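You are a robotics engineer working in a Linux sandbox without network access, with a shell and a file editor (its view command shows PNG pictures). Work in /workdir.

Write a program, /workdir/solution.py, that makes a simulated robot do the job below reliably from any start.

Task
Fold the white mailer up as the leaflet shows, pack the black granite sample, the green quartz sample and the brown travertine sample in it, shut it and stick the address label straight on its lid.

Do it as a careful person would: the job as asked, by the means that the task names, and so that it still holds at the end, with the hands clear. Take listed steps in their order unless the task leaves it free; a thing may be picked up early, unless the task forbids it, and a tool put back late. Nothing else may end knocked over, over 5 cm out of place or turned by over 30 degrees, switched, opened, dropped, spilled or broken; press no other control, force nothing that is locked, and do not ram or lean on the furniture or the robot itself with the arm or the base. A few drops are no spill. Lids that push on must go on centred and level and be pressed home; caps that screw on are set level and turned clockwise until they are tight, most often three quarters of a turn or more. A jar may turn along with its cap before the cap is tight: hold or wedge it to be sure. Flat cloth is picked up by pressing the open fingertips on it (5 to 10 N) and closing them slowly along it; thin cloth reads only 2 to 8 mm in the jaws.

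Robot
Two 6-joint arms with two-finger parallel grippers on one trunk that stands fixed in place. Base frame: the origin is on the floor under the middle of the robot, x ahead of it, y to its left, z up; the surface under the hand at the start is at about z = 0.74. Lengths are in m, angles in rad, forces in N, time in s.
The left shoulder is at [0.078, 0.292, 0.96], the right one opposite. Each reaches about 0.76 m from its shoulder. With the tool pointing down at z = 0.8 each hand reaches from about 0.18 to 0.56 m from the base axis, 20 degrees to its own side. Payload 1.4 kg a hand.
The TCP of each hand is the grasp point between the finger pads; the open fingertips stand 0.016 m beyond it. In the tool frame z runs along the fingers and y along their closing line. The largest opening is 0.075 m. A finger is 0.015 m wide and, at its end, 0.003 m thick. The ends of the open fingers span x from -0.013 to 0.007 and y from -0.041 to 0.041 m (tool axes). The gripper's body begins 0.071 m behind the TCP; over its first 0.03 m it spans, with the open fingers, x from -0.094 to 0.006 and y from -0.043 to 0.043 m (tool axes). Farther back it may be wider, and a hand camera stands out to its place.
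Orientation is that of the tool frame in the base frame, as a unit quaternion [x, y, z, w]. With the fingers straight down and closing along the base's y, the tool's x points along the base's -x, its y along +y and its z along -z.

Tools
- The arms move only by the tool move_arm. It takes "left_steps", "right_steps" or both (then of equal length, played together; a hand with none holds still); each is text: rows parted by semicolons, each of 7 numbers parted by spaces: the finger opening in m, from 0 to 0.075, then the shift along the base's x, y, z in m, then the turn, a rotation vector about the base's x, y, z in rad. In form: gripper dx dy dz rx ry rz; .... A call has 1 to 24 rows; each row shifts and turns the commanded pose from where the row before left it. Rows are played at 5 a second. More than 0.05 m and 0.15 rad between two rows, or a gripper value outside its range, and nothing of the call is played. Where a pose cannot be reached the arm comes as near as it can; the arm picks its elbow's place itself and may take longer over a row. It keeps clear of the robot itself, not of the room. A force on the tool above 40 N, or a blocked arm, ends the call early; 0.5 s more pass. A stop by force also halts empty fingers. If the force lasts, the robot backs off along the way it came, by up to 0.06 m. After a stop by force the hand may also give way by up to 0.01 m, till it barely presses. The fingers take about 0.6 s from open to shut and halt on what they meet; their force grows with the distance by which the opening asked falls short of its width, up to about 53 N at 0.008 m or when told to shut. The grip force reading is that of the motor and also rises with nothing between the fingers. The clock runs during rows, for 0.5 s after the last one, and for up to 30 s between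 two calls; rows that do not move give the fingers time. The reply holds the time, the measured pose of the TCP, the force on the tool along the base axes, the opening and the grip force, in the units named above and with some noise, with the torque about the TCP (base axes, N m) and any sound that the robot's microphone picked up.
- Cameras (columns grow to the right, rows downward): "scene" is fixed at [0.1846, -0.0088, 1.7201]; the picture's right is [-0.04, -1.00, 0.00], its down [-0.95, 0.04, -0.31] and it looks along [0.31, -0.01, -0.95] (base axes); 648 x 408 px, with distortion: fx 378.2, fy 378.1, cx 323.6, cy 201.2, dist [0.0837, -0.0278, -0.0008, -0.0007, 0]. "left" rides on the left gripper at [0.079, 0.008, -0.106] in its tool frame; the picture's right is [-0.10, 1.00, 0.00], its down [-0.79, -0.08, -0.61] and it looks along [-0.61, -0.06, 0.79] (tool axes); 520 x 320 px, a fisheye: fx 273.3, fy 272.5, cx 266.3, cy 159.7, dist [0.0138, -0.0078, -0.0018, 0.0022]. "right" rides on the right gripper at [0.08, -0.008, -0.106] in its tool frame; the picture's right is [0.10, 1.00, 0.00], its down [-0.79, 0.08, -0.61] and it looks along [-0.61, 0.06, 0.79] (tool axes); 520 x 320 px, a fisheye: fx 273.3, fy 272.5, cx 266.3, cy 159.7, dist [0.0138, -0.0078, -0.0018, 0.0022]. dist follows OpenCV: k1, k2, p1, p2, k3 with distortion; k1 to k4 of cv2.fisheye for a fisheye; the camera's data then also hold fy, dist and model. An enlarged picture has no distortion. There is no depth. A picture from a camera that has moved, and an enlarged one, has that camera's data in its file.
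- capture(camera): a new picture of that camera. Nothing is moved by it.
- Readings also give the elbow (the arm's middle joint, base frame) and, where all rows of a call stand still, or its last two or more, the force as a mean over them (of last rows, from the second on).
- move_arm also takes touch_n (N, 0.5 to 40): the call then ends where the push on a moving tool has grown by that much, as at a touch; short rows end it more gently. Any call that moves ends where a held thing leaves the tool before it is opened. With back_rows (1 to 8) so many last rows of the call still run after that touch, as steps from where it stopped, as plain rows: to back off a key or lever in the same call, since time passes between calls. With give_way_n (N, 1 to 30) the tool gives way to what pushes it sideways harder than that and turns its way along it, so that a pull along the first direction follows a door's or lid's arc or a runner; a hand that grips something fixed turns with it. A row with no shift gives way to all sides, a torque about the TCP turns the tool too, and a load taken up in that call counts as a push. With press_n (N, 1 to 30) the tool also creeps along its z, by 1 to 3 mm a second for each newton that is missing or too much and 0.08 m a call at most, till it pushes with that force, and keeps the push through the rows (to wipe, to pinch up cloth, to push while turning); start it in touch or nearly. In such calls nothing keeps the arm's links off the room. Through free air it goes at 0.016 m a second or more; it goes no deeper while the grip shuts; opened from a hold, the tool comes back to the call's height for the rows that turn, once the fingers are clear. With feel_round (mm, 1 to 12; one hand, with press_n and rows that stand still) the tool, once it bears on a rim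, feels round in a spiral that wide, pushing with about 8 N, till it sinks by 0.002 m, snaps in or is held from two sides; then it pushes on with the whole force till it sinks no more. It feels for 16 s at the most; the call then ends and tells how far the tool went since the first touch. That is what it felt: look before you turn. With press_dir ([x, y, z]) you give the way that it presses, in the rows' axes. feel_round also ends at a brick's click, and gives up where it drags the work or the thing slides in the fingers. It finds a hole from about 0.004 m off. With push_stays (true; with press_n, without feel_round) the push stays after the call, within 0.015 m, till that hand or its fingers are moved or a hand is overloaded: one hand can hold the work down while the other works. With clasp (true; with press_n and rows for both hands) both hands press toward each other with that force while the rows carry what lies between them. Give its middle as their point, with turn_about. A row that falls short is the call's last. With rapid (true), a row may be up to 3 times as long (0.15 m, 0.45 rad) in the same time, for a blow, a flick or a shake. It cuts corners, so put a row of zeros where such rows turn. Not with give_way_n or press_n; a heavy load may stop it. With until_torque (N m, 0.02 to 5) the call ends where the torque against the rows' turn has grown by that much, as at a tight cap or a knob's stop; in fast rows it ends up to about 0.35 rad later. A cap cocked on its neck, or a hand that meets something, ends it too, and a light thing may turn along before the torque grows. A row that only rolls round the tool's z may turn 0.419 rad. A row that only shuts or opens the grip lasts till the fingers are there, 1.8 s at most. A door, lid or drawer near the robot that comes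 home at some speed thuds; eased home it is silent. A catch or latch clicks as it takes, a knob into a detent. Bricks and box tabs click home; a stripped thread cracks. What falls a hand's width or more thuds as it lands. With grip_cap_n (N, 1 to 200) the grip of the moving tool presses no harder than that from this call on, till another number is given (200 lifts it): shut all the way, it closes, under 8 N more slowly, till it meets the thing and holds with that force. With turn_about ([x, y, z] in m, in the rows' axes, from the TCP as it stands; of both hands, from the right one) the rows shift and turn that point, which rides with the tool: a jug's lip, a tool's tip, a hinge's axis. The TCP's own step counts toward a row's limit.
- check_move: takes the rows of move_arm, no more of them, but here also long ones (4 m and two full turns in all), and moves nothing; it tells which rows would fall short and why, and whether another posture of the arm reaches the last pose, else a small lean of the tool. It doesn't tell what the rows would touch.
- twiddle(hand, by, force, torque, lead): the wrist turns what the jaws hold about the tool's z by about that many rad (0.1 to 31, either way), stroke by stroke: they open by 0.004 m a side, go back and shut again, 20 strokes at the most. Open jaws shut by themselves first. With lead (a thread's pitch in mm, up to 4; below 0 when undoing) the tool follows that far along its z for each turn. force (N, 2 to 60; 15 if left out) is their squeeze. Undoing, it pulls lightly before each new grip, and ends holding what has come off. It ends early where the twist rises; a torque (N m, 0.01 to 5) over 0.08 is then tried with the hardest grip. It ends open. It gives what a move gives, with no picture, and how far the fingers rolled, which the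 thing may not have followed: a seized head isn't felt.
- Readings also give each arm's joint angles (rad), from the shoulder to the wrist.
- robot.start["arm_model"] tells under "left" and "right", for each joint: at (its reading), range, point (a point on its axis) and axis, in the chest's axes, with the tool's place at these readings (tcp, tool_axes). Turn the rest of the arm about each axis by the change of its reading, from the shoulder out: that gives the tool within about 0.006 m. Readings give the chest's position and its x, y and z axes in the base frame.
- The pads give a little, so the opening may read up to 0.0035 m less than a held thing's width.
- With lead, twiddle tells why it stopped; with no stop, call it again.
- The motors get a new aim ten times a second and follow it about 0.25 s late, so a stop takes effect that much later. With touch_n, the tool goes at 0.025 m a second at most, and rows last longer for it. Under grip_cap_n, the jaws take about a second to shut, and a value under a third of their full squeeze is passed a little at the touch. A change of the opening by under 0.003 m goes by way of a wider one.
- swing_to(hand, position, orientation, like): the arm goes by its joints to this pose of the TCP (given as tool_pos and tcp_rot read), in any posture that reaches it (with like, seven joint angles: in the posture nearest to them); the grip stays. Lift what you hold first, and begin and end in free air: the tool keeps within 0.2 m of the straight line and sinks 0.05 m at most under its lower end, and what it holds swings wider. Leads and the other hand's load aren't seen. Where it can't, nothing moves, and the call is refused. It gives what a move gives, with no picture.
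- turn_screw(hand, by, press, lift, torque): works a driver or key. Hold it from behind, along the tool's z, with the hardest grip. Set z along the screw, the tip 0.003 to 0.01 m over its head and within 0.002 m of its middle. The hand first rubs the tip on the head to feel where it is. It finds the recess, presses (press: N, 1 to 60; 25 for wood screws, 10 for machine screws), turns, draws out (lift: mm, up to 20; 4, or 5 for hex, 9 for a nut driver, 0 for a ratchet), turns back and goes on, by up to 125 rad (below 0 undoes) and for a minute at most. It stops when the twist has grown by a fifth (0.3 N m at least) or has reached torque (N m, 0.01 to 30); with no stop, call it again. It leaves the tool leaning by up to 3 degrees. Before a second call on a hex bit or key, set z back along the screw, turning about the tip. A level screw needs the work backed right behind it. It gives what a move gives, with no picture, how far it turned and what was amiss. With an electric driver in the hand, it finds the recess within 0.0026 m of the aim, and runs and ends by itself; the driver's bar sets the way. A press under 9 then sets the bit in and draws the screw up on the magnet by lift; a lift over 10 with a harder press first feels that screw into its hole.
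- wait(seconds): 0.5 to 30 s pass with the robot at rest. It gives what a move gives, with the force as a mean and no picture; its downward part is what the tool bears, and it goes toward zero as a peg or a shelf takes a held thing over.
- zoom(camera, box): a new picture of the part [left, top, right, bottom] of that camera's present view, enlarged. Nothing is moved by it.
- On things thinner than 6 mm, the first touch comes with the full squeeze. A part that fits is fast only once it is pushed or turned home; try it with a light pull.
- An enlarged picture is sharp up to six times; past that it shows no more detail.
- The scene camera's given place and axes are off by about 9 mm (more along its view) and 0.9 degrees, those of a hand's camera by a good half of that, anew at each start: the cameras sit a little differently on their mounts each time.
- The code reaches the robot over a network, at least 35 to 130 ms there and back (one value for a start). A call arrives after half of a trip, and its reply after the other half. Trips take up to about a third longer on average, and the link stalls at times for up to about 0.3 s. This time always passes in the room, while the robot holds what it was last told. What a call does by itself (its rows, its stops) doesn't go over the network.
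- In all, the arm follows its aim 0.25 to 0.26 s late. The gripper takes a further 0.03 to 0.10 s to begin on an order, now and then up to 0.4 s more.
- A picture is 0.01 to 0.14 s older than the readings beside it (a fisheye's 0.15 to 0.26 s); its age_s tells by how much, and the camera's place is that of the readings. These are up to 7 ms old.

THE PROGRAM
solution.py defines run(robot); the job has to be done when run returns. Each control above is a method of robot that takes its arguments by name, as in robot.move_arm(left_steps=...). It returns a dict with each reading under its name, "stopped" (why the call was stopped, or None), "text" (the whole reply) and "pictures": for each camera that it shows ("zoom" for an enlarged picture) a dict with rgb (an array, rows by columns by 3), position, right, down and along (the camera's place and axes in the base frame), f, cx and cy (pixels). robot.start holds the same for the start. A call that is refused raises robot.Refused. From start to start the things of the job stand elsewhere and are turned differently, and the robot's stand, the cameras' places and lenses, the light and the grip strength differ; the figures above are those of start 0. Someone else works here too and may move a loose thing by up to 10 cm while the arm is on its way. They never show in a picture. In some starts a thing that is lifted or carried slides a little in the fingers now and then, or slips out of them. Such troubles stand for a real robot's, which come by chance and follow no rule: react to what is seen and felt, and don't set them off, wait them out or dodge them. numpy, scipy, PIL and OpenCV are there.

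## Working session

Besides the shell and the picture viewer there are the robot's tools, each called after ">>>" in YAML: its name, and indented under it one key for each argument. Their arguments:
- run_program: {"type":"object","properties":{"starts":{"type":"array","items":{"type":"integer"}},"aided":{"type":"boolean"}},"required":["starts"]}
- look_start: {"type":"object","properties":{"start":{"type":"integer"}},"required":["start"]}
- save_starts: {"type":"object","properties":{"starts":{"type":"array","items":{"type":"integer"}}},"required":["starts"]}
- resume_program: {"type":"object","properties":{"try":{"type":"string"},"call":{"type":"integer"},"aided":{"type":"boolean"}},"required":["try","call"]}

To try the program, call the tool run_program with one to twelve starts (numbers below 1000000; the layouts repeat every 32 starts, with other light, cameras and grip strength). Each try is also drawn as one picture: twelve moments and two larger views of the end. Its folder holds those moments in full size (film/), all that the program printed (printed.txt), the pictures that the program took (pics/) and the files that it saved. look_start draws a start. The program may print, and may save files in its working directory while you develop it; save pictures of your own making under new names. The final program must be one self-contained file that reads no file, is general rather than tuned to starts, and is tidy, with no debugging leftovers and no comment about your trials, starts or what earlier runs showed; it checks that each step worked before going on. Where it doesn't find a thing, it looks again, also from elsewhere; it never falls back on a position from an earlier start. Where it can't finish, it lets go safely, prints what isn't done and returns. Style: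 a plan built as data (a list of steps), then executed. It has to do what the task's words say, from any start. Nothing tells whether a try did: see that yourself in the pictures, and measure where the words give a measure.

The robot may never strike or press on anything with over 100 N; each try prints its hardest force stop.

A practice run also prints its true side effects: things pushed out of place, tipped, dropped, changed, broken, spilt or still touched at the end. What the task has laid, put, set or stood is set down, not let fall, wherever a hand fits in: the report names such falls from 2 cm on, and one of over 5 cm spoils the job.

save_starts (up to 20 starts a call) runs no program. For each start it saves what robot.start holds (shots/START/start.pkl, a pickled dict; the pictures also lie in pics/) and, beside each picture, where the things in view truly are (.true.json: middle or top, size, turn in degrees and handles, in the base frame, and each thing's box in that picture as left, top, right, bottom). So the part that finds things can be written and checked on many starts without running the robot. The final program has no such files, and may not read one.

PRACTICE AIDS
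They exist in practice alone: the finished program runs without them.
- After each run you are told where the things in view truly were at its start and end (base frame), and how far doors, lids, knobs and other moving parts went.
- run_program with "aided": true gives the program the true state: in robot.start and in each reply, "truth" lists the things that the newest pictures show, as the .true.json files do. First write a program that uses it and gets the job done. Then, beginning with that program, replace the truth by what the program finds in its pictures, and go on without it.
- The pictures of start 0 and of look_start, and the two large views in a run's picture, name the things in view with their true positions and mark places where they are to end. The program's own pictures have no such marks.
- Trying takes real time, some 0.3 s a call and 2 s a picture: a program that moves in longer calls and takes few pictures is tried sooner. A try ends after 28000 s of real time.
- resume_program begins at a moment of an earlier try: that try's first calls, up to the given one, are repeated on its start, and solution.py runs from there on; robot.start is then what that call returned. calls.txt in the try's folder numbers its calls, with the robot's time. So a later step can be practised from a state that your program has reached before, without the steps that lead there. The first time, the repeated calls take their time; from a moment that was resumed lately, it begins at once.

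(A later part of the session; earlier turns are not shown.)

```bash
cd /workdir; for f in aid fast fit mon s027 s030 s032 s034; do echo "#### $f"; cat dev/$f.py; done
```

```text
#### aid
import sys; sys.path.insert(0,'/workdir/dev')
from plan import *
exec(open('/workdir/src/b_arms.py').read())
NAMES={'front wall':'front','back wall':'back','lid':'lid'}
for s_ in SIDE: NAMES.update({s_+' outer wall':s_+' outer',s_+' wall top':s_+' top',s_+' inner wall':s_+' inner',s_+' front ear':s_+' front ear',s_+' back ear':s_+' back ear',s_+' lid wing':s_+' wing'})
MID={'base':(0,0),'front':(0,-91.3),'back':(0,91.3),'lid':(0,181),'flap':(0,266)}
for s_,k_ in SIDE.items(): MID.update({s_+' outer':(k_*121,0),s_+' top':(k_*161.8,0),s_+' inner':(k_*202,0),s_+' front ear':(k_*104,-90.2),s_+' back ear':(k_*104,90.2),s_+' wing':(k_*99.3,181)})
def pname(n):
    n=n.replace('white mailer ','')
    return NAMES.get(n,'flap' if 'flap' in n else None)
class Truth:
    def __init__(s): s.M=None; s.things={}
    def __call__(s,reply):
        T={t['name']:t for t in reply.get('truth',[])}; s.things.update(T); s.seen=set()
        m=T.get('white mailer')
        if s.M is None: s.M=Mailer(lying(*(1000*np.array(m['centre'][:2])),m['yaw']))
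        A=dict(s.M.angles); obs=[]
        for n,t in T.items():
            k=pname(n)
            if k and 'now' in t: A[k]=t['now']; obs.append((k,t)); s.seen.add(k)
        M0=Mailer(np.eye(4),A); P=[];Q=[]
        def known(k): return k=='base' or (k in s.seen and known(PANELS[k][0]))
        for k,t in obs:
            if known(k): P.append(M0.point(k,*MID[k])); Q.append(np.array(t['centre'])*1000+[0,0,0.3])
        if m and 'lid' not in s.seen and False: P.append(np.zeros(3)); Q.append(np.array(m['centre'])*1000)
        if len(P)>=3:
            P=np.array(P);Q=np.array(Q); r=Rotation.align_vectors(Q-Q.mean(0),P-P.mean(0))[0].as_matrix()
            X=np.eye(4); X[:3,:3]=r; X[:3,3]=Q.mean(0)-r@P.mean(0); s.err=np.abs(apply(X,P)-Q).max()
        else: X=s.M.pose; s.err=-1
        if m and m['centre'][2]<0.7435:
            fl=[t for k,t in obs if PANELS[k][0]=='base' and 'axis' in t]; yaw=m['yaw']
            X0=lying(*(1000*np.array(m['centre'][:2])),yaw)
            if len(P)>=3:
                a_=P[:,:2]-P[:,:2].mean(0); b_=Q[:,:2]-Q[:,:2].mean(0); y2=np.degrees(np.arctan2((a_[:,0]*b_[:,1]-a_[:,1]*b_[:,0]).sum(),(a_*b_).sum()))
                if abs(wrap(y2-yaw))<1: X0=lying(*(1000*np.array(m['centre'][:2])),y2)
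            X=X0
        s.M=Mailer(X,A); return s.M
def euler(T): return Rotation.from_matrix(T[:3,:3]).as_euler('ZXY',degrees=True)
def posed(x,y,z,yaw,pitch=0,roll=0): return shift(x,y,z)@turn(UP,yaw)@turn(EX,pitch)@turn(EY,roll)
def sh(n): return ''.join(w[0] for w in n.split()).upper() if ' ' in n else n
def f1(v,n=0): return '('+' '.join('%.*f'%(n,x) for x in v)+')'
class Dev:
    def __init__(s,robot):
        sys.stdout=open('log.txt','w',buffering=1); s.a=Arms(robot); s.T=Truth(); s.r=robot
        if 'truth' in robot.start: s.T(robot.start)
    def M(s): return s.T(s.a.reply)
    def box(s,tag=''):
        M=s.M(); snd=[l for l in s.a.reply['text'].split('\n') if 'sound' in l or 'click' in l or 'thud' in l]
        print('  ',tag,'t=%.0f'%s.a.reply.get('time_s',0),f1(M.pose[:3,3]),f1(euler(M.pose)),'e%.0f'%s.T.err,' '.join('%s=%.0f%s'%(sh(k),v,'' if k in s.T.seen else '?') for k,v in sorted(M.angles.items()) if abs(v)>0.7),*snd)
    def hand(s,h,tag='',M=None):
        a=s.a; P=a.pose(h); D=P@inverse(a.aim[h])
        print(tag,h[0].upper(),f1(P[:3,3]),'d',f1(P[:3,3]-a.aim[h][:3,3]),f1(rotvec(D)),'F',f1(a.force(h)),'g%.1f'%a.opening(h))
    def inhand(s,h,name):
        X=inverse(s.M().panel(name))@s.a.pose(h)
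        print('   ',h,'in',name,f1(X[:3,3]),'z',f1(X[:3,2],2),'y',f1(X[:3,1],2))

def guarded(f):
    def run(robot):
        D=Dev(robot)
        try: f(D)
        except Trouble as e:
            print('TROUBLE',e); print(*[l[:300] for l in D.a.reply['text'].split('\n') if 'reach' in l or 'joint angles' in l],sep='\n'); D.hand(L); D.hand(R); D.box('end')
            import traceback; print(''.join(traceback.format_tb(e.__traceback__)[1:3])[-600:])
    return run
#### fast
import sys; sys.path.insert(0,'/workdir/dev')
from aid import *
from scipy.spatial import ConvexHull
import geo as _g
def rot(axis,a):
    x,y,z=axis; c=np.cos(np.radians(a)); s=np.sin(np.radians(a)); C=1-c
    return np.array([[c+x*x*C,x*y*C-z*s,x*z*C+y*s],[y*x*C+z*s,c+y*y*C,y*z*C-x*s],[z*x*C-y*s,z*y*C+x*s,c+z*z*C]])
def fposed(x,y,z,yaw,pitch=0,roll=0):
    T=np.eye(4); T[:3,:3]=rot((0,0,1),yaw)@rot((1,0,0),pitch)@rot((0,1,0),roll); T[:3,3]=x,y,z; return T
def finv(T):
    I=np.eye(4); I[:3,:3]=T[:3,:3].T; I[:3,3]=-I[:3,:3]@T[:3,3]; return I
PN=list(PANELS)
def chain(A):
    X={}
    for n in PN:
        p,pt,o,_=PANELS[n]
        if p is None: X[n]=np.eye(4); continue
        a=A.get(n,0)
        if a==0: X[n]=X[p]; continue
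        T=np.eye(4); T[:3,:3]=rot((o[1],-o[0],0),a); c=np.array([*pt,0.]); T[:3,3]=c-T[:3,:3]@c; X[n]=X[p]@T
    return X
def edgepts(o,step=12):
    o=np.array(o,float); P=[]
    for a,b in zip(o,np.roll(o,-1,0)):
        n=max(1,int(np.linalg.norm(b-a)/step)); P+=[a+(b-a)*i/n for i in range(n)]
    return np.c_[np.array(P),np.zeros(len(P))]
EP={n:edgepts(PANELS[n][3]) for n in PN}
AREA={};CEN={}
for n in PN:
    m=cv2.moments(np.array(PANELS[n][3],np.float32)); AREA[n]=abs(m['m00']); CEN[n]=np.array([m['m10']/m['m00'],m['m01']/m['m00'],0])
RHO=0.75/sum(AREA.values())
def planes(P):
    e=ConvexHull(P).equations; return np.unique(np.round(e,4),axis=0)
def bx(x,y,z): return np.array([[a,b,c] for a in x for b in y for c in z],float)
def finger(d0,d1):
    P=[]
    for d in (d0,d1):
        xb=np.interp(d,_g.PROF[:,0],_g.PROF[:,1]); t=np.interp(d,_g.PROF[:,0],_g.PROF[:,2]); P+=list(bx((xb,6),(0,t),(-d,)))
    return np.array(P)
_H={}
def hand(h,g):
    k=(h,round(g))
    if k in _H: return _H[k]
    s=-1 if h==R else 1; F=[finger(0,35)+[0,g/2,0],finger(35,50)+[0,g/2,0],finger(50,70)+[0,g/2,0]]; F+=[f*[1,-1,1] for f in F]
    t=np.arange(8)*np.pi/4
    B=[bx((-94,6),(-45,45),(-96,-70)),np.array([[-44+33*np.cos(a),33*np.sin(a),z] for a in t for z in (-216,-96)]),bx((-94,-70),(-16,16),(-126,-96)),bx((-14,80),(s*8-5,s*8+5),(-140,-130)),bx((72,100),(s*8-13,s*8+13),(-144,-118))]
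    def pack(parts):
        E=[planes(p) for p in parts]; n=max(len(e) for e in E)
        return np.array([np.vstack([e]+[e[:1]]*(n-len(e))) for e in E]),np.unique(np.vstack(parts),axis=0)
    _H[k]=pack(F),pack(B); return _H[k]
def sd(E,P): return (np.einsum('abk,nk->nab',E[:,:,:3],P)+E[:,:,3]).max(2).min(1)
import plan as _p
_NE=max(len(_p._ED[n][0]) for n in PN)
_N=np.array([np.vstack([_p._ED[n][0]]+[_p._ED[n][0][:1]]*(_NE-len(_p._ED[n][0]))) for n in PN]); _C=np.array([np.r_[_p._ED[n][1],[_p._ED[n][1][0]]*(_NE-len(_p._ED[n][1]))] for n in PN])
class Shape:
    def __init__(s,T,A):
        X=chain(A); s.X={n:T@X[n] for n in PN}; s.S=np.array([s.X[n] for n in PN])
        s.P=np.vstack([EP[n]@s.X[n][:3,:3].T+s.X[n][:3,3] for n in PN])
    own=np.concatenate([[i]*len(EP[n]) for i,n in enumerate(PN)])
    def dist(s,P):
        Q=np.einsum('pnk,pkj->pnj',P[None]-s.S[:,None,:3,3],s.S[:,:3,:3])
        o=(np.einsum('pnk,pek->pne',Q[:,:,:2],_N)-_C[:,None]).max(2); w=np.abs(Q[:,:,2])-1.5
        return np.where(o>0,np.hypot(o,np.maximum(w,0)),w)
    def grip(s,n,u,v,way,flip):
        z=np.array([np.cos(np.radians(way)),np.sin(np.radians(way)),0]); G=np.eye(4); G[:3,2]=z; G[2,1]=flip; G[1,1]=0; G[:3,0]=(-flip*z[1],flip*z[0],0); G[:3,3]=u,v,0
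        return s.X[n]@G
def cross(a,b): return np.array([a[1]*b[2]-a[2]*b[1],a[2]*b[0]-a[0]*b[2],a[0]*b[1]-a[1]*b[0]])
def arm(h,T):
    W=T[:3,:3]@WRIST+T[:3,3]; S0=SHOULDER[h]; az=np.arctan2(W[1]-S0[1],W[0]-60); er=np.array([np.cos(az),np.sin(az),0]); et=np.array([-er[1],er[0],0])
    z=T[:3,2]; zt=z@et; phi=np.arctan2(-z[2],z@er); l=np.cos(phi)*er-np.sin(phi)*UP; n=np.sin(phi)*er+np.cos(phi)*UP
    q6=np.arctan2(cross(n,-T[:3,0])@z,-T[:3,0]@n); P4=W-74*l; S=S0+20*er; r=(P4-S)@er; hh=P4[2]-960; D=np.hypot(r,hh); a,b=264,252.2; Dc=min(max(D,30),a+b-.01)
    q2=np.arctan2(r,hh)-np.arccos((a*a+Dc*Dc-b*b)/(2*a*Dc)); E=S+a*(np.sin(q2)*er+np.cos(q2)*UP); f=P4-E; fp=np.arctan2(-f[2],f@er)+np.arctan2(60,245)
    q=np.degrees([az,q2,fp-q2+np.pi/2,phi-fp,np.arcsin(min(1,max(-1,zt))),q6])
    m=min(118-q[1],q[1]+88,175-q[2],88-abs(q[3]),80-abs(q[4]),118-abs(q[5]),(a+b-D-8)/2,(np.hypot(*(W-S0)[:2])-110)/2)
    C=np.array([E+f*t for t in (0,.17,.34,.51,.68,.85)]+[S+(E-S)*.4,S+(E-S)*.7,P4,W+n*40,W,(P4+W)/2])
    return q,m,C
RAD=np.array([40.]*6+[42,42,36,35,33,33])
def margins(h,T,g,S,skip=(),floor=TABLE):
    (FE,FV),(BE,BV)=hand(h,g); q,m,C=arm(h,T); Fw=FV@T[:3,:3].T+T[:3,3]; Bw=BV@T[:3,:3].T+T[:3,3]
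    out={'joint':m,'floor':min(Bw[:,2].min(),(C[:,2]-RAD).min())-floor,'chest':min(chest(np.vstack([Fw,Bw])).min(),(chest(C[8:])-RAD[8:]).min())}
    if S is not None:
        Q=(S.P-T[:3,3])@T[:3,:3]; d=S.dist(np.vstack([Fw,Bw,C])); nf=len(Fw); ok=np.array([n not in skip for n in PN]); near=np.abs(Q-[0,0,-100]).max(1)<170
        d[:,-len(C):]-=RAD; body=d[:,nf:].min(); fing=d[ok,:nf].min()
        if near.any():
            body=min(body,sd(BE,Q[near]).min()); k=near&ok[S.own]
            if k.any(): fing=min(fing,sd(FE,Q[k]).min())
        out['body']=body; out['fing']=fing
    return out,(T,Fw,Bw,C,FE,BE,q)
def between(a,b):
    d=(np.linalg.norm(a[3][:,None]-b[3],axis=2)-RAD[:,None]-RAD).min()
    for x,y in((a,b),(b,a)):
        Q=(np.vstack([y[1],y[2],y[3]])-x[0][:3,3])@x[0][:3,:3]; s=np.minimum(sd(x[4],Q),sd(x[5],Q)); s[-len(RAD):]-=RAD; d=min(d,s.min())
    return d
def droop(T,A,side=L):
    """angles of the held side chain under the blank's weight"""
    A=dict(A); cs=[side+' outer',side+' top',side+' inner']
    for it in range(2):
        X=chain(A); G={n:(T@X[n]@np.r_[CEN[n],1])[:3] for n in PN}; res={}
        for i,c in enumerate(cs):
            p,pt,o,_=PANELS[c]; P=(T@X[p]@np.r_[pt,0,1])[:3]; ax=T[:3,:3]@np.array([o[1],-o[0],0.])
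            r=sum(AREA[n]*RHO*(G[n]-P) for n in PN if n not in cs[i:]); m=-cross(r,(0,0,-1))@ax
            res[c]=np.degrees(m/(560*(110 if i==0 else 102)/102))
        A.update(res)
    return A
def cma(f,x0,s0,iters=60,lam=24,seed=0):
    rng=np.random.default_rng(seed); n=len(x0); m=np.zeros(n); x0=np.array(x0,float); s0=np.array(s0,float); C=np.eye(n); sg=1.; mu=lam//2
    w=np.log(mu+.5)-np.log(np.arange(1,mu+1)); w/=w.sum(); me=1/(w**2).sum(); cs=(me+2)/(n+me+5); ds=1+cs; cc=4/(n+4); c1=2/((n+1.3)**2+me); cm=min(1-c1,2*(me-2+1/me)/((n+2)**2+me)); ps=np.zeros(n); pc=np.zeros(n); best=(f(x0),x0)
    for it in range(iters):
        D,B=np.linalg.eigh(C); D=np.sqrt(np.maximum(D,1e-12)); Z=rng.standard_normal((lam,n)); Y=(Z*D)@B.T; X=x0+(m+sg*Y)*s0; v=np.array([f(x) for x in X]); o=np.argsort(v)[:mu]
        if v[o[0]]<best[0]: best=(v[o[0]],X[o[0]])
        y=w@Y[o]; m=m+sg*y; ps=(1-cs)*ps+np.sqrt(cs*(2-cs)*me)*(B@(w@Z[o])); pc=(1-cc)*pc+np.sqrt(cc*(2-cc)*me)*y
        C=(1-c1-cm)*C+c1*np.outer(pc,pc)+cm*(Y[o].T*w)@Y[o]; sg*=np.exp(cs/ds*(np.linalg.norm(ps)/np.sqrt(n)-1))
    return best
#### fit
import sys; sys.path.insert(0,'/workdir/dev')
from s034 import *
def ftool(h,at,out,fwd,spin):
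    z=-np.array([np.tan(np.radians(out)),np.tan(np.radians(fwd)),1]); z/=np.linalg.norm(z); a=np.radians(spin-90); y=cross(z,(np.cos(a),np.sin(a),0)); y/=np.linalg.norm(y)
    T=np.eye(4); T[:3,0]=cross(y,z); T[:3,1]=y; T[:3,2]=z; T[:3,3]=at
    if h==L: T[0]*=-1; T[:,1]*=-1
    return T
def fit(h,B,states,keys,x0,other=None,g=0,iters=40,fw=4,pen=None,skip=(),show=True,s0=15):
    """states: list of (t, angles, tip (mirrored coords)); keys: t of keyframes"""
    S=[Shape(B,A) for _,A,_ in states]; O=None if other is None else margins(OTHER[h],other[0],other[1],None)[1]
    def ev(x):
        x=np.reshape(x,(-1,3)); res=[]
        for (t,A,tip),s in zip(states,S):
            p=[np.interp(t,keys,c) for c in x.T]; m,b=margins(h,B@ftool(h,tip,*p),g,s,skip); m['fing']*=fw
            if O is not None: m['other']=between(b,O)
            res.append(m)
        return res
    def f(x):
        v=np.array([list(m.values()) for m in ev(x)]); d=np.diff(np.reshape(x,(-1,3)),axis=0)
        return np.log(np.exp(-np.clip(v,-100,100)/5).sum())*5+0.0005*(d**2).sum()+(pen(np.reshape(x,(-1,3))) if pen else 0)
    v,x=cma(f,np.ravel(x0),[s0]*np.size(x0),iters,16); print('score %.1f'%-v,np.round(x.reshape(-1,3)).astype(int).tolist())
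    if show:
        for (t,_,_),m in zip(states,ev(x)): print('  ',t,' '.join('%s %.0f'%kv for kv in m.items()))
    return x.reshape(-1,3)
#### mon
from fast import *
def monitor(D,limit=2):
    a=D.a; orig=a.move; D.skip={L:(),R:()}; D.watch=True
    def move(paths,gaps=None,step=30,**o):
        if D.watch and D.T.M is not None:
            M=D.T.M; S=Shape(M.pose,M.angles); worst={}
            for h,poses in paths.items():
                G=np.broadcast_to((gaps or {}).get(h,a.gap[h]),len(poses)); P=[a.aim[h]]+list(poses); O=margins(OTHER[h],a.aim[OTHER[h]],a.gap[OTHER[h]],None)[1]
                for A,B,g in zip(P,P[1:],G):
                    n=max(1,int(np.linalg.norm((B-A)[:3,3])/20))
                    for t in np.arange(1,n+1)/n:
                        T=np.eye(4); T[:3,:3]=Rotation.from_rotvec(np.radians(rotvec(B@inverse(A)))*t).as_matrix()@A[:3,:3]; T[:3,3]=A[:3,3]+(B-A)[:3,3]*t
                        m,b=margins(h,T,g,S,('base',)+tuple(D.skip[h]))
                        if len(paths)==1: m['other']=between(b,O)
                        for k,v in m.items():
                            if v<worst.get((h,k),(limit if k!='other' else 10,))[0]:
                                w=''
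                                if k in('body','fing'):
                                    Q=(S.P-T[:3,3])@T[:3,:3]; E=b[4] if k=='fing' else b[5]; d=S.dist(b[1] if k=='fing' else b[2]).min(1); e=sd(E,Q)
                                    d=np.minimum(d,[e[S.own==i].min() for i in range(len(PN))]); d[[i for i,n_ in enumerate(PN) if k=='fing' and n_ in ('base',)+tuple(D.skip[h])]]=99; w=sh(PN[int(d.argmin())])
                                worst[(h,k)]=(v,w)
            if worst:
                f=sys._getframe(1)
                while f.f_code.co_filename=='<string>' or f.f_code.co_name=='move': f=f.f_back
                print('      ! %s:%d'%(f.f_code.co_name,f.f_lineno),' '.join('%s %s %.0f %s'%(h[0].upper(),k,v,w) for (h,k),(v,w) in worst.items()))
        r=orig(paths,gaps,step,**o)
        if 'truth' in a.reply: D.M()
        return r
    a.move=move
#### s027
import sys; sys.path.insert(0,'/workdir/dev')
from fast import *
def down(x,y,z): return frame((x,y,z),-UP,EY)
def first(D,M):
    a=D.a
    a.swing({L:down(300,330,930),R:down(330,-230,930)},{R:0})
    H=M.pose@frame((35,0,1.5),(-0.35,0,-1),-EX)
    a.swing({R:shift(0,0,50)@H}); a.go(R,shift(0,0,15)@H); a.go(R,shift(0,0,-15)@H,touch_n=7); a.press(R,20)
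    g=60
    def P(s,h,lean,skew,yaw,cx=-6):
        return M.pose@shift(-237.3+s,0,h-1.5)@turn(EY,-lean)@turn(UP,-yaw)@turn(EX,skew)@frame((0,0,0),-UP,EX*-1)@shift(-cx,-g/2,0)
    a.swing({L:P(-14,60,12,-4,10)},{L:g}); a.unload(L); a.go(L,P(-14,15,12,-4,10)); a.go(L,P(-14,-15,12,-4,10),touch_n=6)
    z0=(a.pose(L)-P(-14,0,12,-4,10))[2,3]; S=shift(0,0,z0)
    a.go(L,*[S@P(*x) for x in [(20,-1,12,-4,10),(23,30,12,-4,10)]],step=6); D.box('lift')
    a.go(L,*[S@P(*x) for x in [(23,30,12,30,10),(23,30,12,30,-10),(23,30,25,0,-10,6),(23,28,45,0,0,6),(25,26,64,0,0,6),(45,18,64,0,0,6)]],step=14); D.box('walk')
    a.go(L,M.bent({'left outer':8,'left top':9,'left inner':9}).grip('left inner',-194,0,0,-1),gap=25,step=10); a.jaws(L,0); D.box('grip'); D.inhand(L,'left inner')
    a.go(R,shift(0,0,80)@a.aim[R]); a.swing({R:down(300,-330,950)},{R:60})
def carried(T,A): return Mailer(T,droop(T,A))
def GL(M): return M.grip('left inner',-194,0,0,-1)
def front(D,M):
    a=D.a
    a.go(L,shift(0,0,170)@a.aim[L],step=20); D.box('up')
    P0=np.array((428,-3,960,-40,-18,32.)); P1=np.array((439,-32,958,-77,59,25.))
    def at(t,ang): return carried(fposed(*(P0+(P1-P0)*t)),{'front':ang})
    def GR(m): return m.grip('front',50,-96,90,-1)
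    m=at(0,0); a.swing({L:GL(m),R:GR(m)@shift(0,0,-70)}); a.settle({L:GL(m)}); D.box('P0'); print(m.angles); D.r.capture(camera='scene'); D.r.capture(camera='right')
    print('err of R grip',f1((inverse(GR(m))@GR(D.M()))[:3,3]))
    a.go(R,GR(m)); a.jaws(R,0); D.box('gripped'); D.inhand(R,'front')
    for ts in ((.1,.2,.3),(.4,.5,.6),(.7,.8,.9,1)):
        ms=[at(t,135*t) for t in ts]; a.move({L:[GL(m) for m in ms],R:[GR(m) for m in ms]},step=20); D.box('tw'); D.hand(L); D.hand(R)
    D.r.capture(camera='scene')
    ms=[at(t,135*t) for t in (.9,.8,.7,.63)]; a.move({L:[GL(m) for m in ms],R:[GR(m) for m in ms]},step=20); D.box('back')
    a.jaws(R,40); a.go(R,a.aim[R]@shift(0,0,-70)); D.box('free'); D.inhand(L,'left inner'); D.r.capture(camera='scene')
def run(robot):
    D=Dev(robot); a=D.a; M=D.M(); D.box()
    first(D,M); front(D,M)
#### s030
import sys; sys.path.insert(0,'/workdir/dev')
from s027 import *
def hinged(x,y,h,yaw,slope,p): return shift(x,y,TABLE+h)@turn(UP,yaw)@turn(EY,slope)@turn(EX,p)@shift(0,-54,0)
def back(D,hold=20):
    a=D.a
    def G(x,h,yaw,slope,p): return GL(Mailer(hinged(x,-63,h,yaw,slope,p)))
    a.swing({L:G(450,270,-86,20,-45),R:down(250,-380,960)}); D.box('start'); D.r.capture(camera='scene')
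    for x in ((435,170,-89,16,-50),(410,100,-91,12,-58),(400,70,-93,10,-75),(400,55,-94,8,-95),(400,45,-94,8,-115),(400,45,-94,8,-135),(400,45,-94,8,-145)):
        a.go(L,G(*x),step=20); D.box(str(x)); D.hand(L); print(f1(np.degrees(a.reply['left_joint angles'])))
    D.r.capture(camera='scene'); D.r.wait(seconds=hold)
    for x in ((400,50,-94,8,-115),(400,60,-94,10,-90),(400,110,-92,14,-70),(420,180,-86,20,-30),(420,180,-80,20,0)):
        a.go(L,G(*x),step=20); D.box(str(x))
    D.r.capture(camera='scene')
#### s032
import sys; sys.path.insert(0,'/workdir/dev')
from s030 import *
def tool(h,at,out,fwd,spin):
    z=-unit([np.tan(np.radians(out)),np.tan(np.radians(fwd)),1]); T=frame(at,z,np.cross(z,heading(spin-90)))
    if h==L: T=np.diag([-1,1,1,1.])@T@np.diag([1,-1,1,1.])
    return T
def setdown(D,B):
    a=D.a; G=GL(Mailer(B,{'left outer':8,'left top':9,'left inner':9}))
    a.swing({L:shift(0,0,150)@G}); a.go(L,shift(0,0,10)@G,step=15); a.settle({L:G}); D.box('down'); a.jaws(L,30); a.go(L,a.aim[L]@shift(0,0,-55),step=15); a.go(L,shift(0,0,100)@a.aim[L]); D.box('let go')
def hold(D,h,M,u=35,v=0,out=35,fwd=0,spin=70):
    a=D.a; H=M.pose@tool(h,(u,v,1.5),out,fwd,spin); U=shift(0,0,110)@H
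    a.swing({h:U},{h:0}); a.go(h,shift(0,0,20)@H); a.settle({h:shift(0,0,20)@H}); a.go(h,shift(0,0,-30)@a.aim[h],touch_n=7); a.press(h,18); D.hand(h,'hold')
EAR={'front':((32,-12,-60),(25,0,-60),(22,18,-60)),'back':((45,0,-20),(38,-12,-40),(30,-25,-60))}
def ear(D,h,end,peak=140,wait=8):
    a=D.a; M=D.M(); n='%s %s ear'%(h,end); j=-1 if end=='front' else 1; w0=M.angles[end]
    def P(ang,w=-5,r=120):
        wall=np.interp(ang,(0,20,60,100),(w0,w0+12,w0+12,w0))
        m=Mailer(np.eye(4),M.angles).bent({n:ang,end:wall}); p0,p1=(m.point(n,SIDE[h]*r,j*x,w)*[SIDE[h],1,1] for x in (57,100))
        tip=p0+(p1-p0)*max((12-p0[2])/(p1[2]-p0[2]),0.2)
        return M.pose@tool(h,tip,*[np.interp(ang,(0,75,150),c) for c in zip(*EAR[end])])
    S=P(0,-16); U=shift(0,0,30)@S@shift(0,0,-70); a.swing({h:U},{h:0}); a.go(h,shift(0,0,10)@S); a.settle({h:S}); D.hand(h,'at ear'); off=shift((a.aim[h]-S)[:3,3])
    for angs in ((0,20),(40,),(60,80),(100,120),(peak,)):
        a.go(h,*[off@P(x) for x in angs],step=12); D.box(n+str(angs)); D.hand(h)
    D.r.wait(seconds=wait)
    a.go(h,*[off@P(x) for x in (115,90,65,50)],step=15); a.go(h,shift(0,0,30)@off@P(45,-12)@shift(0,0,-70)); D.box('rest')
#### s034
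import sys; sys.path.insert(0,'/workdir/dev')
from s032 import *
def mir(T): return np.diag([-1,1,1,1.])@T@np.diag([1,-1,1,1.])
def sided(h,T): return T if h==R else mir(T)
def raise_side(D,h):
    a=D.a; M=D.M(); g=60
    def P(s,hh,lean,skew,yaw,cx=-6):
        return M.pose@sided(h,mir(shift(-237.3+s,0,hh-1.5)@turn(EY,-lean)@turn(UP,-yaw)@turn(EX,skew)@frame((0,0,0),-UP,-EX)@shift(-cx,-g/2,0)))
    a.swing({h:P(-14,110,12,-4,10)},{h:g}); a.go(h,P(-14,15,12,-4,10)); a.settle({h:P(-14,15,12,-4,10)}); o=(a.aim[h]-P(-14,15,12,-4,10))[:3,3]; a.go(h,shift(0,0,-30)@a.aim[h],touch_n=6)
    z0=(a.pose(h)-P(-14,0,12,-4,10))[2,3]; S=shift(o[0],o[1],z0); print('z0',z0,o)
    a.go(h,*[S@P(*x) for x in [(20,-1,12,-4,10),(23,30,12,-4,10)]],step=6); D.box('lift')
    a.go(h,*[S@P(*x) for x in [(23,30,12,30,10),(23,30,12,30,-10),(23,30,25,0,-10,6),(23,30,45,0,0,6),(35,35,50,0,0,6)]],step=14); D.box('walk')
    def Q(phi,lean,r=118): return M.pose@sided(h,tool(R,(83+r*np.cos(np.radians(phi))+3,0,r*np.sin(np.radians(phi))),lean,0,0)@shift(0,g/2,0))
    for phi,lean in ((30,50),(45,45),(60,40),(75,30),(90,20),(102,10)):
        a.go(h,Q(phi,lean),step=15); D.box('phi %d'%phi)
    D.r.wait(seconds=6); a.go(h,Q(80,25),Q(60,40),Q(45,45),step=15); a.go(h,a.aim[h]@shift(0,0,-60)); D.box('raised')
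def roll_side(D,h,v=-5):
    a=D.a; M=D.M()
    def Q(u,hh,lean,fwd,g=75): return M.pose@sided(h,tool(R,(u,v,hh),lean,fwd,0)@shift(0,-g/2,0))
    phi=np.radians(50); S=Q(83+130*np.cos(phi)+25,130*np.sin(phi)-10,30,-10)
    a.go(h,S@shift(0,0,-70)@shift(0,-30,0),gap=75); a.go(h,S@shift(0,-30,0),S); a.settle({h:S}); off=shift((a.aim[h]-S)[:3,3]); D.box('outside')
    for x in ((125,122,25,-15),(88,132,20,-20),(55,125,20,-25),(33,106,20,-25),(22,80,20,-25),(18,55,10,-25),(16,30,3,-25),(16,14,0,-25)):
        a.go(h,off@Q(*x),step=12); D.box(str(x)); D.hand(h)
    D.r.capture(camera=h); D.r.capture(camera='scene')
    for g in (55,40,28,18,10,6):
        a.go(h,off@Q(86-g,14,0,-25,g),gap=g,step=8,grip_cap_n=25); D.box('g %d'%g); D.hand(h)
    D.r.capture(camera=h)
    a.go(h,off@Q(60,14,0,-25,40),gap=40); D.box('open'); a.go(h,shift(0,0,100)@a.aim[h]); D.box('done'); D.r.capture(camera=h); D.r.capture(camera='scene')
def curl(D,h,M,off,v=-5):
    a=D.a
    def Q(u,hh,lean,fwd,g=75): return M.pose@sided(h,tool(R,(u,v,hh),lean,fwd,0)@shift(0,-g/2,0))
    for th,lean,g in ((200,12,75),(220,5,58),(235,0,44),(248,0,32),(258,0,22)):
        u,hh=80+57*np.cos(np.radians(th))-2,79+57*np.sin(np.radians(th))
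        a.go(h,off@Q(u,hh,lean,-25,g),gap=g,step=8,grip_cap_n=25); D.box('th %d'%th); D.hand(h)
    for g in (14,9,5):
        a.go(h,*[off@Q(80+g/2-g,23,0,-25,g)]*2,gap=g,step=8); D.box('g %d'%g); D.hand(h); print(a.reply[h+'_gripper_force'])
    D.r.capture(camera=h)
    a.go(h,*[off@Q(65,23,0,-25,30)]*3,gap=30); D.box('open'); a.go(h,shift(0,0,100)@a.aim[h]); D.box('done'); D.r.capture(camera=h); D.r.capture(camera='scene')
```

```bash
cd /workdir; for f in s042 s044 s047 s051 s055 lib0; do echo "#### $f"; cat dev/$f.py; done; echo; cat solution.py; ls runs | tail -5; ls start0/pics
```

```text
#### s042
import sys; sys.path.insert(0,'/workdir/dev')
from s034 import *
def wall(D,h,w0,force=20,wait=8):
    a=D.a; M=D.M(); n='front'; keys=(45,90,150); ori=((-35,10,-37,80),(-35,30,-40,65),(-35,25,-25,40))
    def P(ang,w=-5):
        u,*o=[np.interp(ang,keys,c) for c in zip(*ori)]
        return M.pose@tool(h,Mailer(np.eye(4),{n:ang}).point(n,u,-119,w),*o)
    S=P(w0,-20); U=shift(0,0,60)@S
    a.swing({h:U},{h:0}); a.go(h,S); D.hand(h,'at wall'); D.box()
    for angs in ((w0,w0+15),(105,),(115,128)):
        a.go(h,*[P(x) for x in angs],step=12); D.box(n+str(angs)); D.hand(h)
    for x in (138,146,152,158,164,170):
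        a.go(h,P(x),step=4); D.box(n+str(x)); D.hand(h)
        if a.force(h)[2]>force: break
    D.r.wait(seconds=wait); D.box('held')
    a.go(h,*[P(x) for x in (135,115,95,80)],step=15); a.go(h,P(75,-20)); a.go(h,shift(0,0,60)@a.aim[h]); D.box('rest')
def ear(D,h,end,e0=0,peak=145,wait=8):
    a=D.a; M=D.M(); n='%s %s ear'%(h,end); j=-1 if end=='front' else 1; w0=M.angles[end]
    def P(ang,w=-5,r=120):
        wall=np.interp(ang,(0,20,60,100),(w0,min(w0+12,93),min(w0+12,93),w0))
        m=Mailer(np.eye(4),M.angles).bent({n:ang,end:wall}); p0,p1=(m.point(n,SIDE[h]*r,j*x,w)*[SIDE[h],1,1] for x in (57,100))
        tip=p0+(p1-p0)*max((14-p0[2])/(p1[2]-p0[2]),0.2)
        return M.pose@tool(h,tip,*[np.interp(ang,(0,75,150),c) for c in zip(*EAR[end])])
    S=P(e0,-16); U=shift(0,0,30)@S@shift(0,0,-70); a.swing({h:U},{h:0}); a.go(h,shift(0,0,20)@S); a.settle({h:shift(0,0,20)@S}); off=shift((a.aim[h]-shift(0,0,20)@S)[:3,3]); D.hand(h,'at ear')
    a.go(h,off@S)
    for angs in ((e0,20),(40,),(60,80),(100,120),(peak,)):
        a.go(h,*[off@P(x) for x in angs],step=12); D.box(n+str(angs))
    D.r.wait(seconds=wait)
    a.go(h,*[off@P(x) for x in (115,90,65,50)],step=15); a.go(h,shift(0,0,30)@off@P(45,-12)@shift(0,0,-70)); D.box('rest')
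#### s044
import sys; sys.path.insert(0,'/workdir/dev')
from s042 import *
def hover(D,h,T,up=25,gap=None,high=100):
    a=D.a; a.swing({h:shift(0,0,high)@T},None if gap is None else {h:gap}); U=shift(0,0,up)@T; a.go(h,U); a.settle({h:U}); return shift((a.aim[h]-U)[:3,3])
def backup(D,h,w0):
    a=D.a; M=D.M()
    def G(th,e=86): return M.pose@tool(h,Mailer(np.eye(4),{'back':th,'right back ear':e}).point('right back ear',108,95,0),0,max(-44,-44+(92-th)*0.8),0)
    off=hover(D,h,G(w0),55,22); a.go(h,off@G(w0),step=12); a.jaws(h,0,grip_cap_n=30); D.box('gripped ear')
    for th in (w0+12,85,95,103):
        a.go(h,off@G(th,89),step=6); D.box('th %d'%th); D.hand(h)
def straddle(D,h):
    a=D.a; M=D.M(); H=M.pose@tool(h,(85,-3,1.5),0,-29,0)
    off=hover(D,h,H,80,34,130); a.go(h,off@shift(0,0,15)@H,step=15); D.box('around'); a.go(h,off@shift(0,0,-20)@H,touch_n=7); a.press(h,16); D.box('straddle'); D.hand(h)
def clamp(D,h,force=10):
    a=D.a; M=D.M(); H=M.pose@tool(h,(80.5,-3,1.5),0,-29,0)
    a.go(h,shift(0,0,12)@a.aim[h]); a.unload(h); a.go(h,shift(0,0,6)@H); a.settle({h:shift(0,0,5)@H}); a.jaws(h,0,grip_cap_n=force); a.jaws(h,0); D.box('shut'); a.go(h,shift(0,0,-25)@a.aim[h],touch_n=7); a.press(h,18); D.box('clamped'); D.hand(h); print(a.reply[h+'_gripper_force'])
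def frontup(D,h,w0):
    a=D.a; M=D.M()
    def P(ang,w=-5): return M.pose@tool(h,Mailer(np.eye(4),{'front':ang}).point('front',25,-116,w),40,-35,60)
    off=hover(D,h,P(w0,-20),25,0,70); a.go(h,off@P(w0,-20))
    for x in (85,92,100):
        a.go(h,off@P(x),step=6); D.box('front %d'%x); D.hand(h)
    a.go(h,off@P(70,-15)); a.go(h,shift(0,0,70)@a.aim[h]); D.box('front left')
def roll(D,h,v=-5):
    a=D.a; M=D.M()
    def Q(u,hh,lean,g=75): return M.pose@sided(h,tool(R,(u,v,hh),lean,-25,0)@shift(0,-g/2,0))
    S=Q(190,92,30); a.swing({h:S@shift(0,-30,-70)},{h:75}); a.go(h,S@shift(0,-30,0),S); a.settle({h:S}); off=shift((a.aim[h]-S)[:3,3]); D.box('outside')
    for x in ((125,122,25),(88,132,20),(55,125,20),(33,106,20),(22,80,20)):
        a.go(h,off@Q(*x),step=12); D.box(str(x))
    for th,lean,g in ((200,12,75),(220,5,58),(235,0,44),(248,0,32),(258,0,22)):
        u,hh=80+57*np.cos(np.radians(th))-2,79+57*np.sin(np.radians(th))
        a.go(h,off@Q(u,hh,lean,g),gap=g,step=8,grip_cap_n=25); D.box('th %d'%th)
    for g in (14,10,5):
        a.go(h,*[off@Q(80-g/2,23,0,g)]*3,gap=g,step=8); D.box('g %d'%g); D.hand(h)
    a.go(h,*[off@Q(65,23,0,30)]*3,gap=30); D.box('open'); a.go(h,shift(0,0,100)@a.aim[h]); D.box('done'); D.r.capture(camera=h)
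#### s047
import sys; sys.path.insert(0,'/workdir/dev')
from s044 import *
def loose(D,h,v=-5):
    a=D.a; M=D.M()
    def Q(u,hh,lean,g=75): return M.pose@sided(h,tool(R,(u,v,hh),lean,-25,0)@shift(0,-g/2,0))
    S=Q(200,85,30); a.swing({h:S@shift(0,-30,-70)},{h:75}); a.go(h,S@shift(0,-30,0)); a.settle({h:S@shift(0,-30,0)}); off=shift((a.aim[h]-S@shift(0,-30,0))[:3,3]); a.go(h,off@S); D.box('outside'); D.hand(h)
    for x in ((125,122,25),(88,132,20),(55,125,20),(33,106,20),(22,80,20)):
        a.go(h,off@Q(*x),step=12); D.box(str(x))
    for th,lean,g in ((200,12,75),(220,5,58),(235,0,44),(248,0,32),(254,0,24)):
        u,hh=80+57*np.cos(np.radians(th))-2,79+57*np.sin(np.radians(th))
        a.go(h,off@Q(u,hh,lean,g),gap=g,step=8,grip_cap_n=25); D.box('th %d'%th)
    D.hand(h); return off
def wingpush(D,h,w0):
    a=D.a; M=D.M()
    def P(th,lid=0,w=-5): return M.pose@tool(h,Mailer(np.eye(4),{'back':th,'lid':lid}).point('right wing',110,186,w),38,-15,-75)
    S=P(w0,0,-25); a.swing({h:S@shift(0,0,-80)},{h:0}); a.go(h,S); a.settle({h:S}); off=shift((a.aim[h]-S)[:3,3]); D.hand(h,'behind'); D.box()
    for th,lid in ((w0+10,0),(85,4),(93,8),(93,16)):
        a.go(h,off@P(th,lid),step=8); D.box('wing %d'%th)
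    return lambda: (a.go(h,off@P(80,0,-15)),a.go(h,a.aim[h]@shift(0,0,-80)))
def frontup(D,h,w0):
    a=D.a; M=D.M()
    def P(ang,w=-5): return M.pose@tool(h,Mailer(np.eye(4),{'front':ang}).point('front',40,-116,w),22,-45,77)
    off=hover(D,h,P(w0,-18),25,0,70); a.go(h,off@P(w0,-18))
    for x in (82,92,100,108):
        a.go(h,off@P(x),step=6); D.box('front %d'%x); D.hand(h)
    return lambda:(a.go(h,off@P(70,-15)),a.go(h,shift(0,0,70)@a.aim[h]))
#### s051
import sys; sys.path.insert(0,'/workdir/dev')
from s047 import *
from mon import monitor
def backup(D,h,w0,e0=78):
    a=D.a; M=D.M()
    def G(th,e=94,spin=0): return M.pose@tool(h,Mailer(np.eye(4),{'back':th,'right back ear':e}).point('right back ear',106,101,0),0,max(-50,-50+(92-th)*0.9),spin)
    off=hover(D,h,G(w0,(e0+90)/2),50,32); a.go(h,off@G(w0,(e0+90)/2),step=12); a.go(h,*[off@G(w0,94)]*4,gap=0,grip_cap_n=200); D.box('gripped ear'); D.hand(h)
    for th in (w0+12,85,92,97):
        a.go(h,off@G(th),step=6); D.box('th %d'%th); D.hand(h)
def brace(D,h,w0,t=45,pa=12):
    a=D.a; M=D.M()
    def G(th,dz=0,u=83):
        p=Mailer(np.eye(4),{'front':th,'right front ear':90}).point('right front ear',80+pa,-125.5,0); p[0]=u
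        return M.pose@shift(0,0,dz)@tool(h,p,0,-t,0)@shift(-6,0,84)
    off=hover(D,h,G(w0,0,86),65,36,120); a.go(h,off@G(w0,15,86),step=15); D.box('around'); D.hand(h)
    a.go(h,off@G(w0,-20,86),touch_n=7); D.box('landed'); D.hand(h); print('  landed at',f1((a.pose(h)-G(w0,0,86))[:3,3]))
    S=a.aim[h]@inverse(G(w0,0,86))
    for th in (w0+10,88,93):
        a.go(h,S@G(th,0,83),step=4,press_n=10,press_dir=[0,0,-1]); D.box('drag %d'%th); D.hand(h); print('   ',f1((inverse(D.M().pose)@a.pose(h))[:3,3]))
    a.press(h,14); D.box('pressing'); D.hand(h)
def shut(D,h):
    a=D.a; a.jaws(h,0); D.box('shut'); a.press(h,16); D.box('braced'); D.hand(h)
def seat(D,h,off):
    a=D.a; M=D.M()
    def Q(hh,t=25,v=-5): return off@M.pose@tool(h,(80,v,hh),0,-t,0)
    for g in (16,12,10,7):
        a.go(h,*[Q(23)@shift(0,0,0)]*3,gap=g); D.box('g %d'%g); D.hand(h)
#### s055
import sys; sys.path.insert(0,'/workdir/dev')
from s051 import *
def seat(D,h,off):
    a=D.a; M=D.M()
    def Q(hh,t=32,v=6): return off@M.pose@tool(h,(80,v,hh),0,-t,0)
    a.go(h,*[Q(25,25,-5)]*2,gap=14,grip_cap_n=200); a.go(h,*[Q(25,25,-5)]*4,gap=0); D.box('squeezed'); D.hand(h)
    a.go(h,Q(25),Q(25),gap=11,step=8); D.box('guide'); a.go(h,Q(-5),touch_n=7); D.box('touch'); D.hand(h)
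    a.press(h,18); D.box('pressed'); D.hand(h)
#### lib0
import numpy as np, json, pickle, os, time, cv2
from scipy.spatial.transform import Rotation as Rot
np.set_printoptions(precision=4,suppress=True,linewidth=200)
def unit(v):
    v=np.array(v,float); return v/np.linalg.norm(v)
def frame(z,y):
    z=unit(z); y=np.array(y,float); y=unit(y-z*(y@z)); return np.column_stack([np.cross(y,z),y,z])
def rv(R): return Rot.from_matrix(R).as_rotvec()
def rm(v): return Rot.from_rotvec(v).as_matrix()
DOWN=frame([0,0,-1],[0,1,0])
class Bot:
    def __init__(s,robot):
        s.r=robot; s.last=robot.start; s.cmd={}; s.g={}
        for h in ('left','right'):
            s.cmd[h]=s.pose(h); s.g[h]=min(0.075,max(0,s.last[h+'_opening']))
    def pose(s,h): return np.array(s.last[h+'_tool_pos']),Rot.from_quat(s.last[h+'_tcp_rot']).as_matrix()
    def force(s,h): return np.array(s.last[h+'_wrist_force'])
    def path(s,paths,step=0.03,rstep=0.13,**kw):
        """paths: {hand:[(p,R,g),...]} equal length"""
        rows={h:[] for h in paths}; n=len(next(iter(paths.values())))
        cur={h:(s.cmd[h][0],s.cmd[h][1],s.g[h]) for h in paths}
        for i in range(n):
            k=1
            seg={}
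            for h in paths:
                p,R,g=paths[h][i]
                p=cur[h][0] if p is None else np.array(p,float); R=cur[h][1] if R is None else R; g=cur[h][2] if g is None else g
                d=p-cur[h][0]; w=rv(R@cur[h][1].T); seg[h]=(d,w,g); cur[h]=(p,R,g)
                k=max(k,int(np.ceil(np.linalg.norm(d)/step-1e-6)),int(np.ceil(np.linalg.norm(w)/rstep-1e-6)))
            for h in paths:
                d,w,g=seg[h]; rows[h]+=['%.5f %.6f %.6f %.6f %.6f %.6f %.6f'%(g,*(d/k),*(w/k))]*k
        N=len(next(iter(rows.values())))
        for a in range(0,N,24):
            s.last=s.r.move_arm(**{h+'_steps':';'.join(rows[h][a:a+24]) for h in paths},**kw)
            if s.last['stopped']:
                print('STOP',s.last['stopped'][:70])
                for h in paths: s.cmd[h]=s.pose(h); s.g[h]=cur[h][2]
                return s.last
            if 'out of reach' in s.last['text']:
                s.extra(); raise RuntimeError('reach')
        for h in paths: s.cmd[h]=cur[h][:2]; s.g[h]=cur[h][2]
        with open('rec.pkl','ab') as f:
            for h in paths: pickle.dump((h,s.cmd[h],s.pose(h),s.last[h+'_joint angles'],s.last[h+'_wrist_force'],s.last[h+'_torque']),f)
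        return s.last
    def go(s,h,p=None,R=None,g=None,**kw): return s.path({h:[(p,R,g)]},**kw)
    def rel(s,h,d,g=None,**kw): return s.go(h,s.cmd[h][0]+np.array(d),None,g,**kw)
    def show(s,h,tag=''):
        p,R=s.pose(h); c=s.cmd[h]
        f=lambda v,n=1:'('+' '.join('%.*f'%(n,x) for x in v)+')'
        print(tag,h[0].upper(),'p',f(p*1000),'e',f((p-c[0])*1000),'r%.1f'%np.degrees(np.linalg.norm(rv(R@c[1].T))),'F',f(s.force(h),0),'g%.1f'%(s.last[h+'_opening']*1000),flush=True)
    def extra(s):
        for l in s.last['text'].split('\n'):
            if not any(l.startswith(a) for a in ('time_s','left_','right_','chest','left joints','right joints','truth')): print('   |',l[:400])
def project(c,P):
    P=np.atleast_2d(P)-c['position']; X=np.stack([P@c['right'],P@c['down'],P@c['along']],-1)
    x=X[:,0]/X[:,2]; y=X[:,1]/X[:,2]; m=c.get('model')
    if m=='radial':
        k1,k2,p1,p2,k3=c['dist']; r2=x*x+y*y; a=1+k1*r2+k2*r2**2+k3*r2**3
        x,y=x*a+2*p1*x*y+p2*(r2+2*x*x),y*a+p1*(r2+2*y*y)+2*p2*x*y
    elif m=='fisheye':
        r=np.hypot(X[:,0],X[:,1])+1e-12; t=np.arctan2(r,X[:,2]); k=c['dist']; td=t*(1+k[0]*t**2+k[1]*t**4+k[2]*t**6+k[3]*t**8)
        x,y=X[:,0]/r*td,X[:,1]/r*td
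    return np.stack([c['cx']+c['f']*x,c['cy']+c.get('fy',c['f'])*y],-1)
def zoom_at(robot,cam,P,half):
    u=project(cam,P)[0]; d=np.linalg.norm(np.array(P)-cam['position']); w=cam['f']*half/d; h=w*0.63
    b=[int(max(0,u[0]-w)),int(max(0,u[1]-h)),int(min(648,u[0]+w)),int(min(408,u[1]+h))]
    return robot.zoom(camera='scene',box=b)

import sys; sys.path.insert(0,'/workdir/dev')
from s055 import *
@guarded
def run(D):
    a=D.a; D.T.M=M=Mailer(posed(403,-64,741.5,-90),{'front':90,'back':89,'right front ear':90,'right back ear':90,'left front ear':90,'left back ear':90,'right outer':90,'right top':88,'right inner':92}); a.gap[L]=0; a.gap[R]=11; monitor(D)
    D.skip={L:('left back ear','left front ear'),R:('right inner','right top','right outer')}
    a.jaws(R,0); a.press(R,16); a.jaws(L,36); a.go(L,a.aim[L]@shift(0,0,-30),shift(0,0,80)@a.aim[L]@shift(0,0,-40)); D.box('L off'); a.go(L,shift(0,100,0)@a.aim[L])
    D.skip[L]=('left inner','left top','left outer'); raise_side(D,L); D.r.capture(camera='scene'); off=loose(D,L); seat(D,L,off); D.r.capture(camera='scene')
051_start12
052_start12
053_start12
054_start12
055_start12
000_left.json
000_left.png
000_right.json
000_right.png
000_scene.json
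000_scene.png
```

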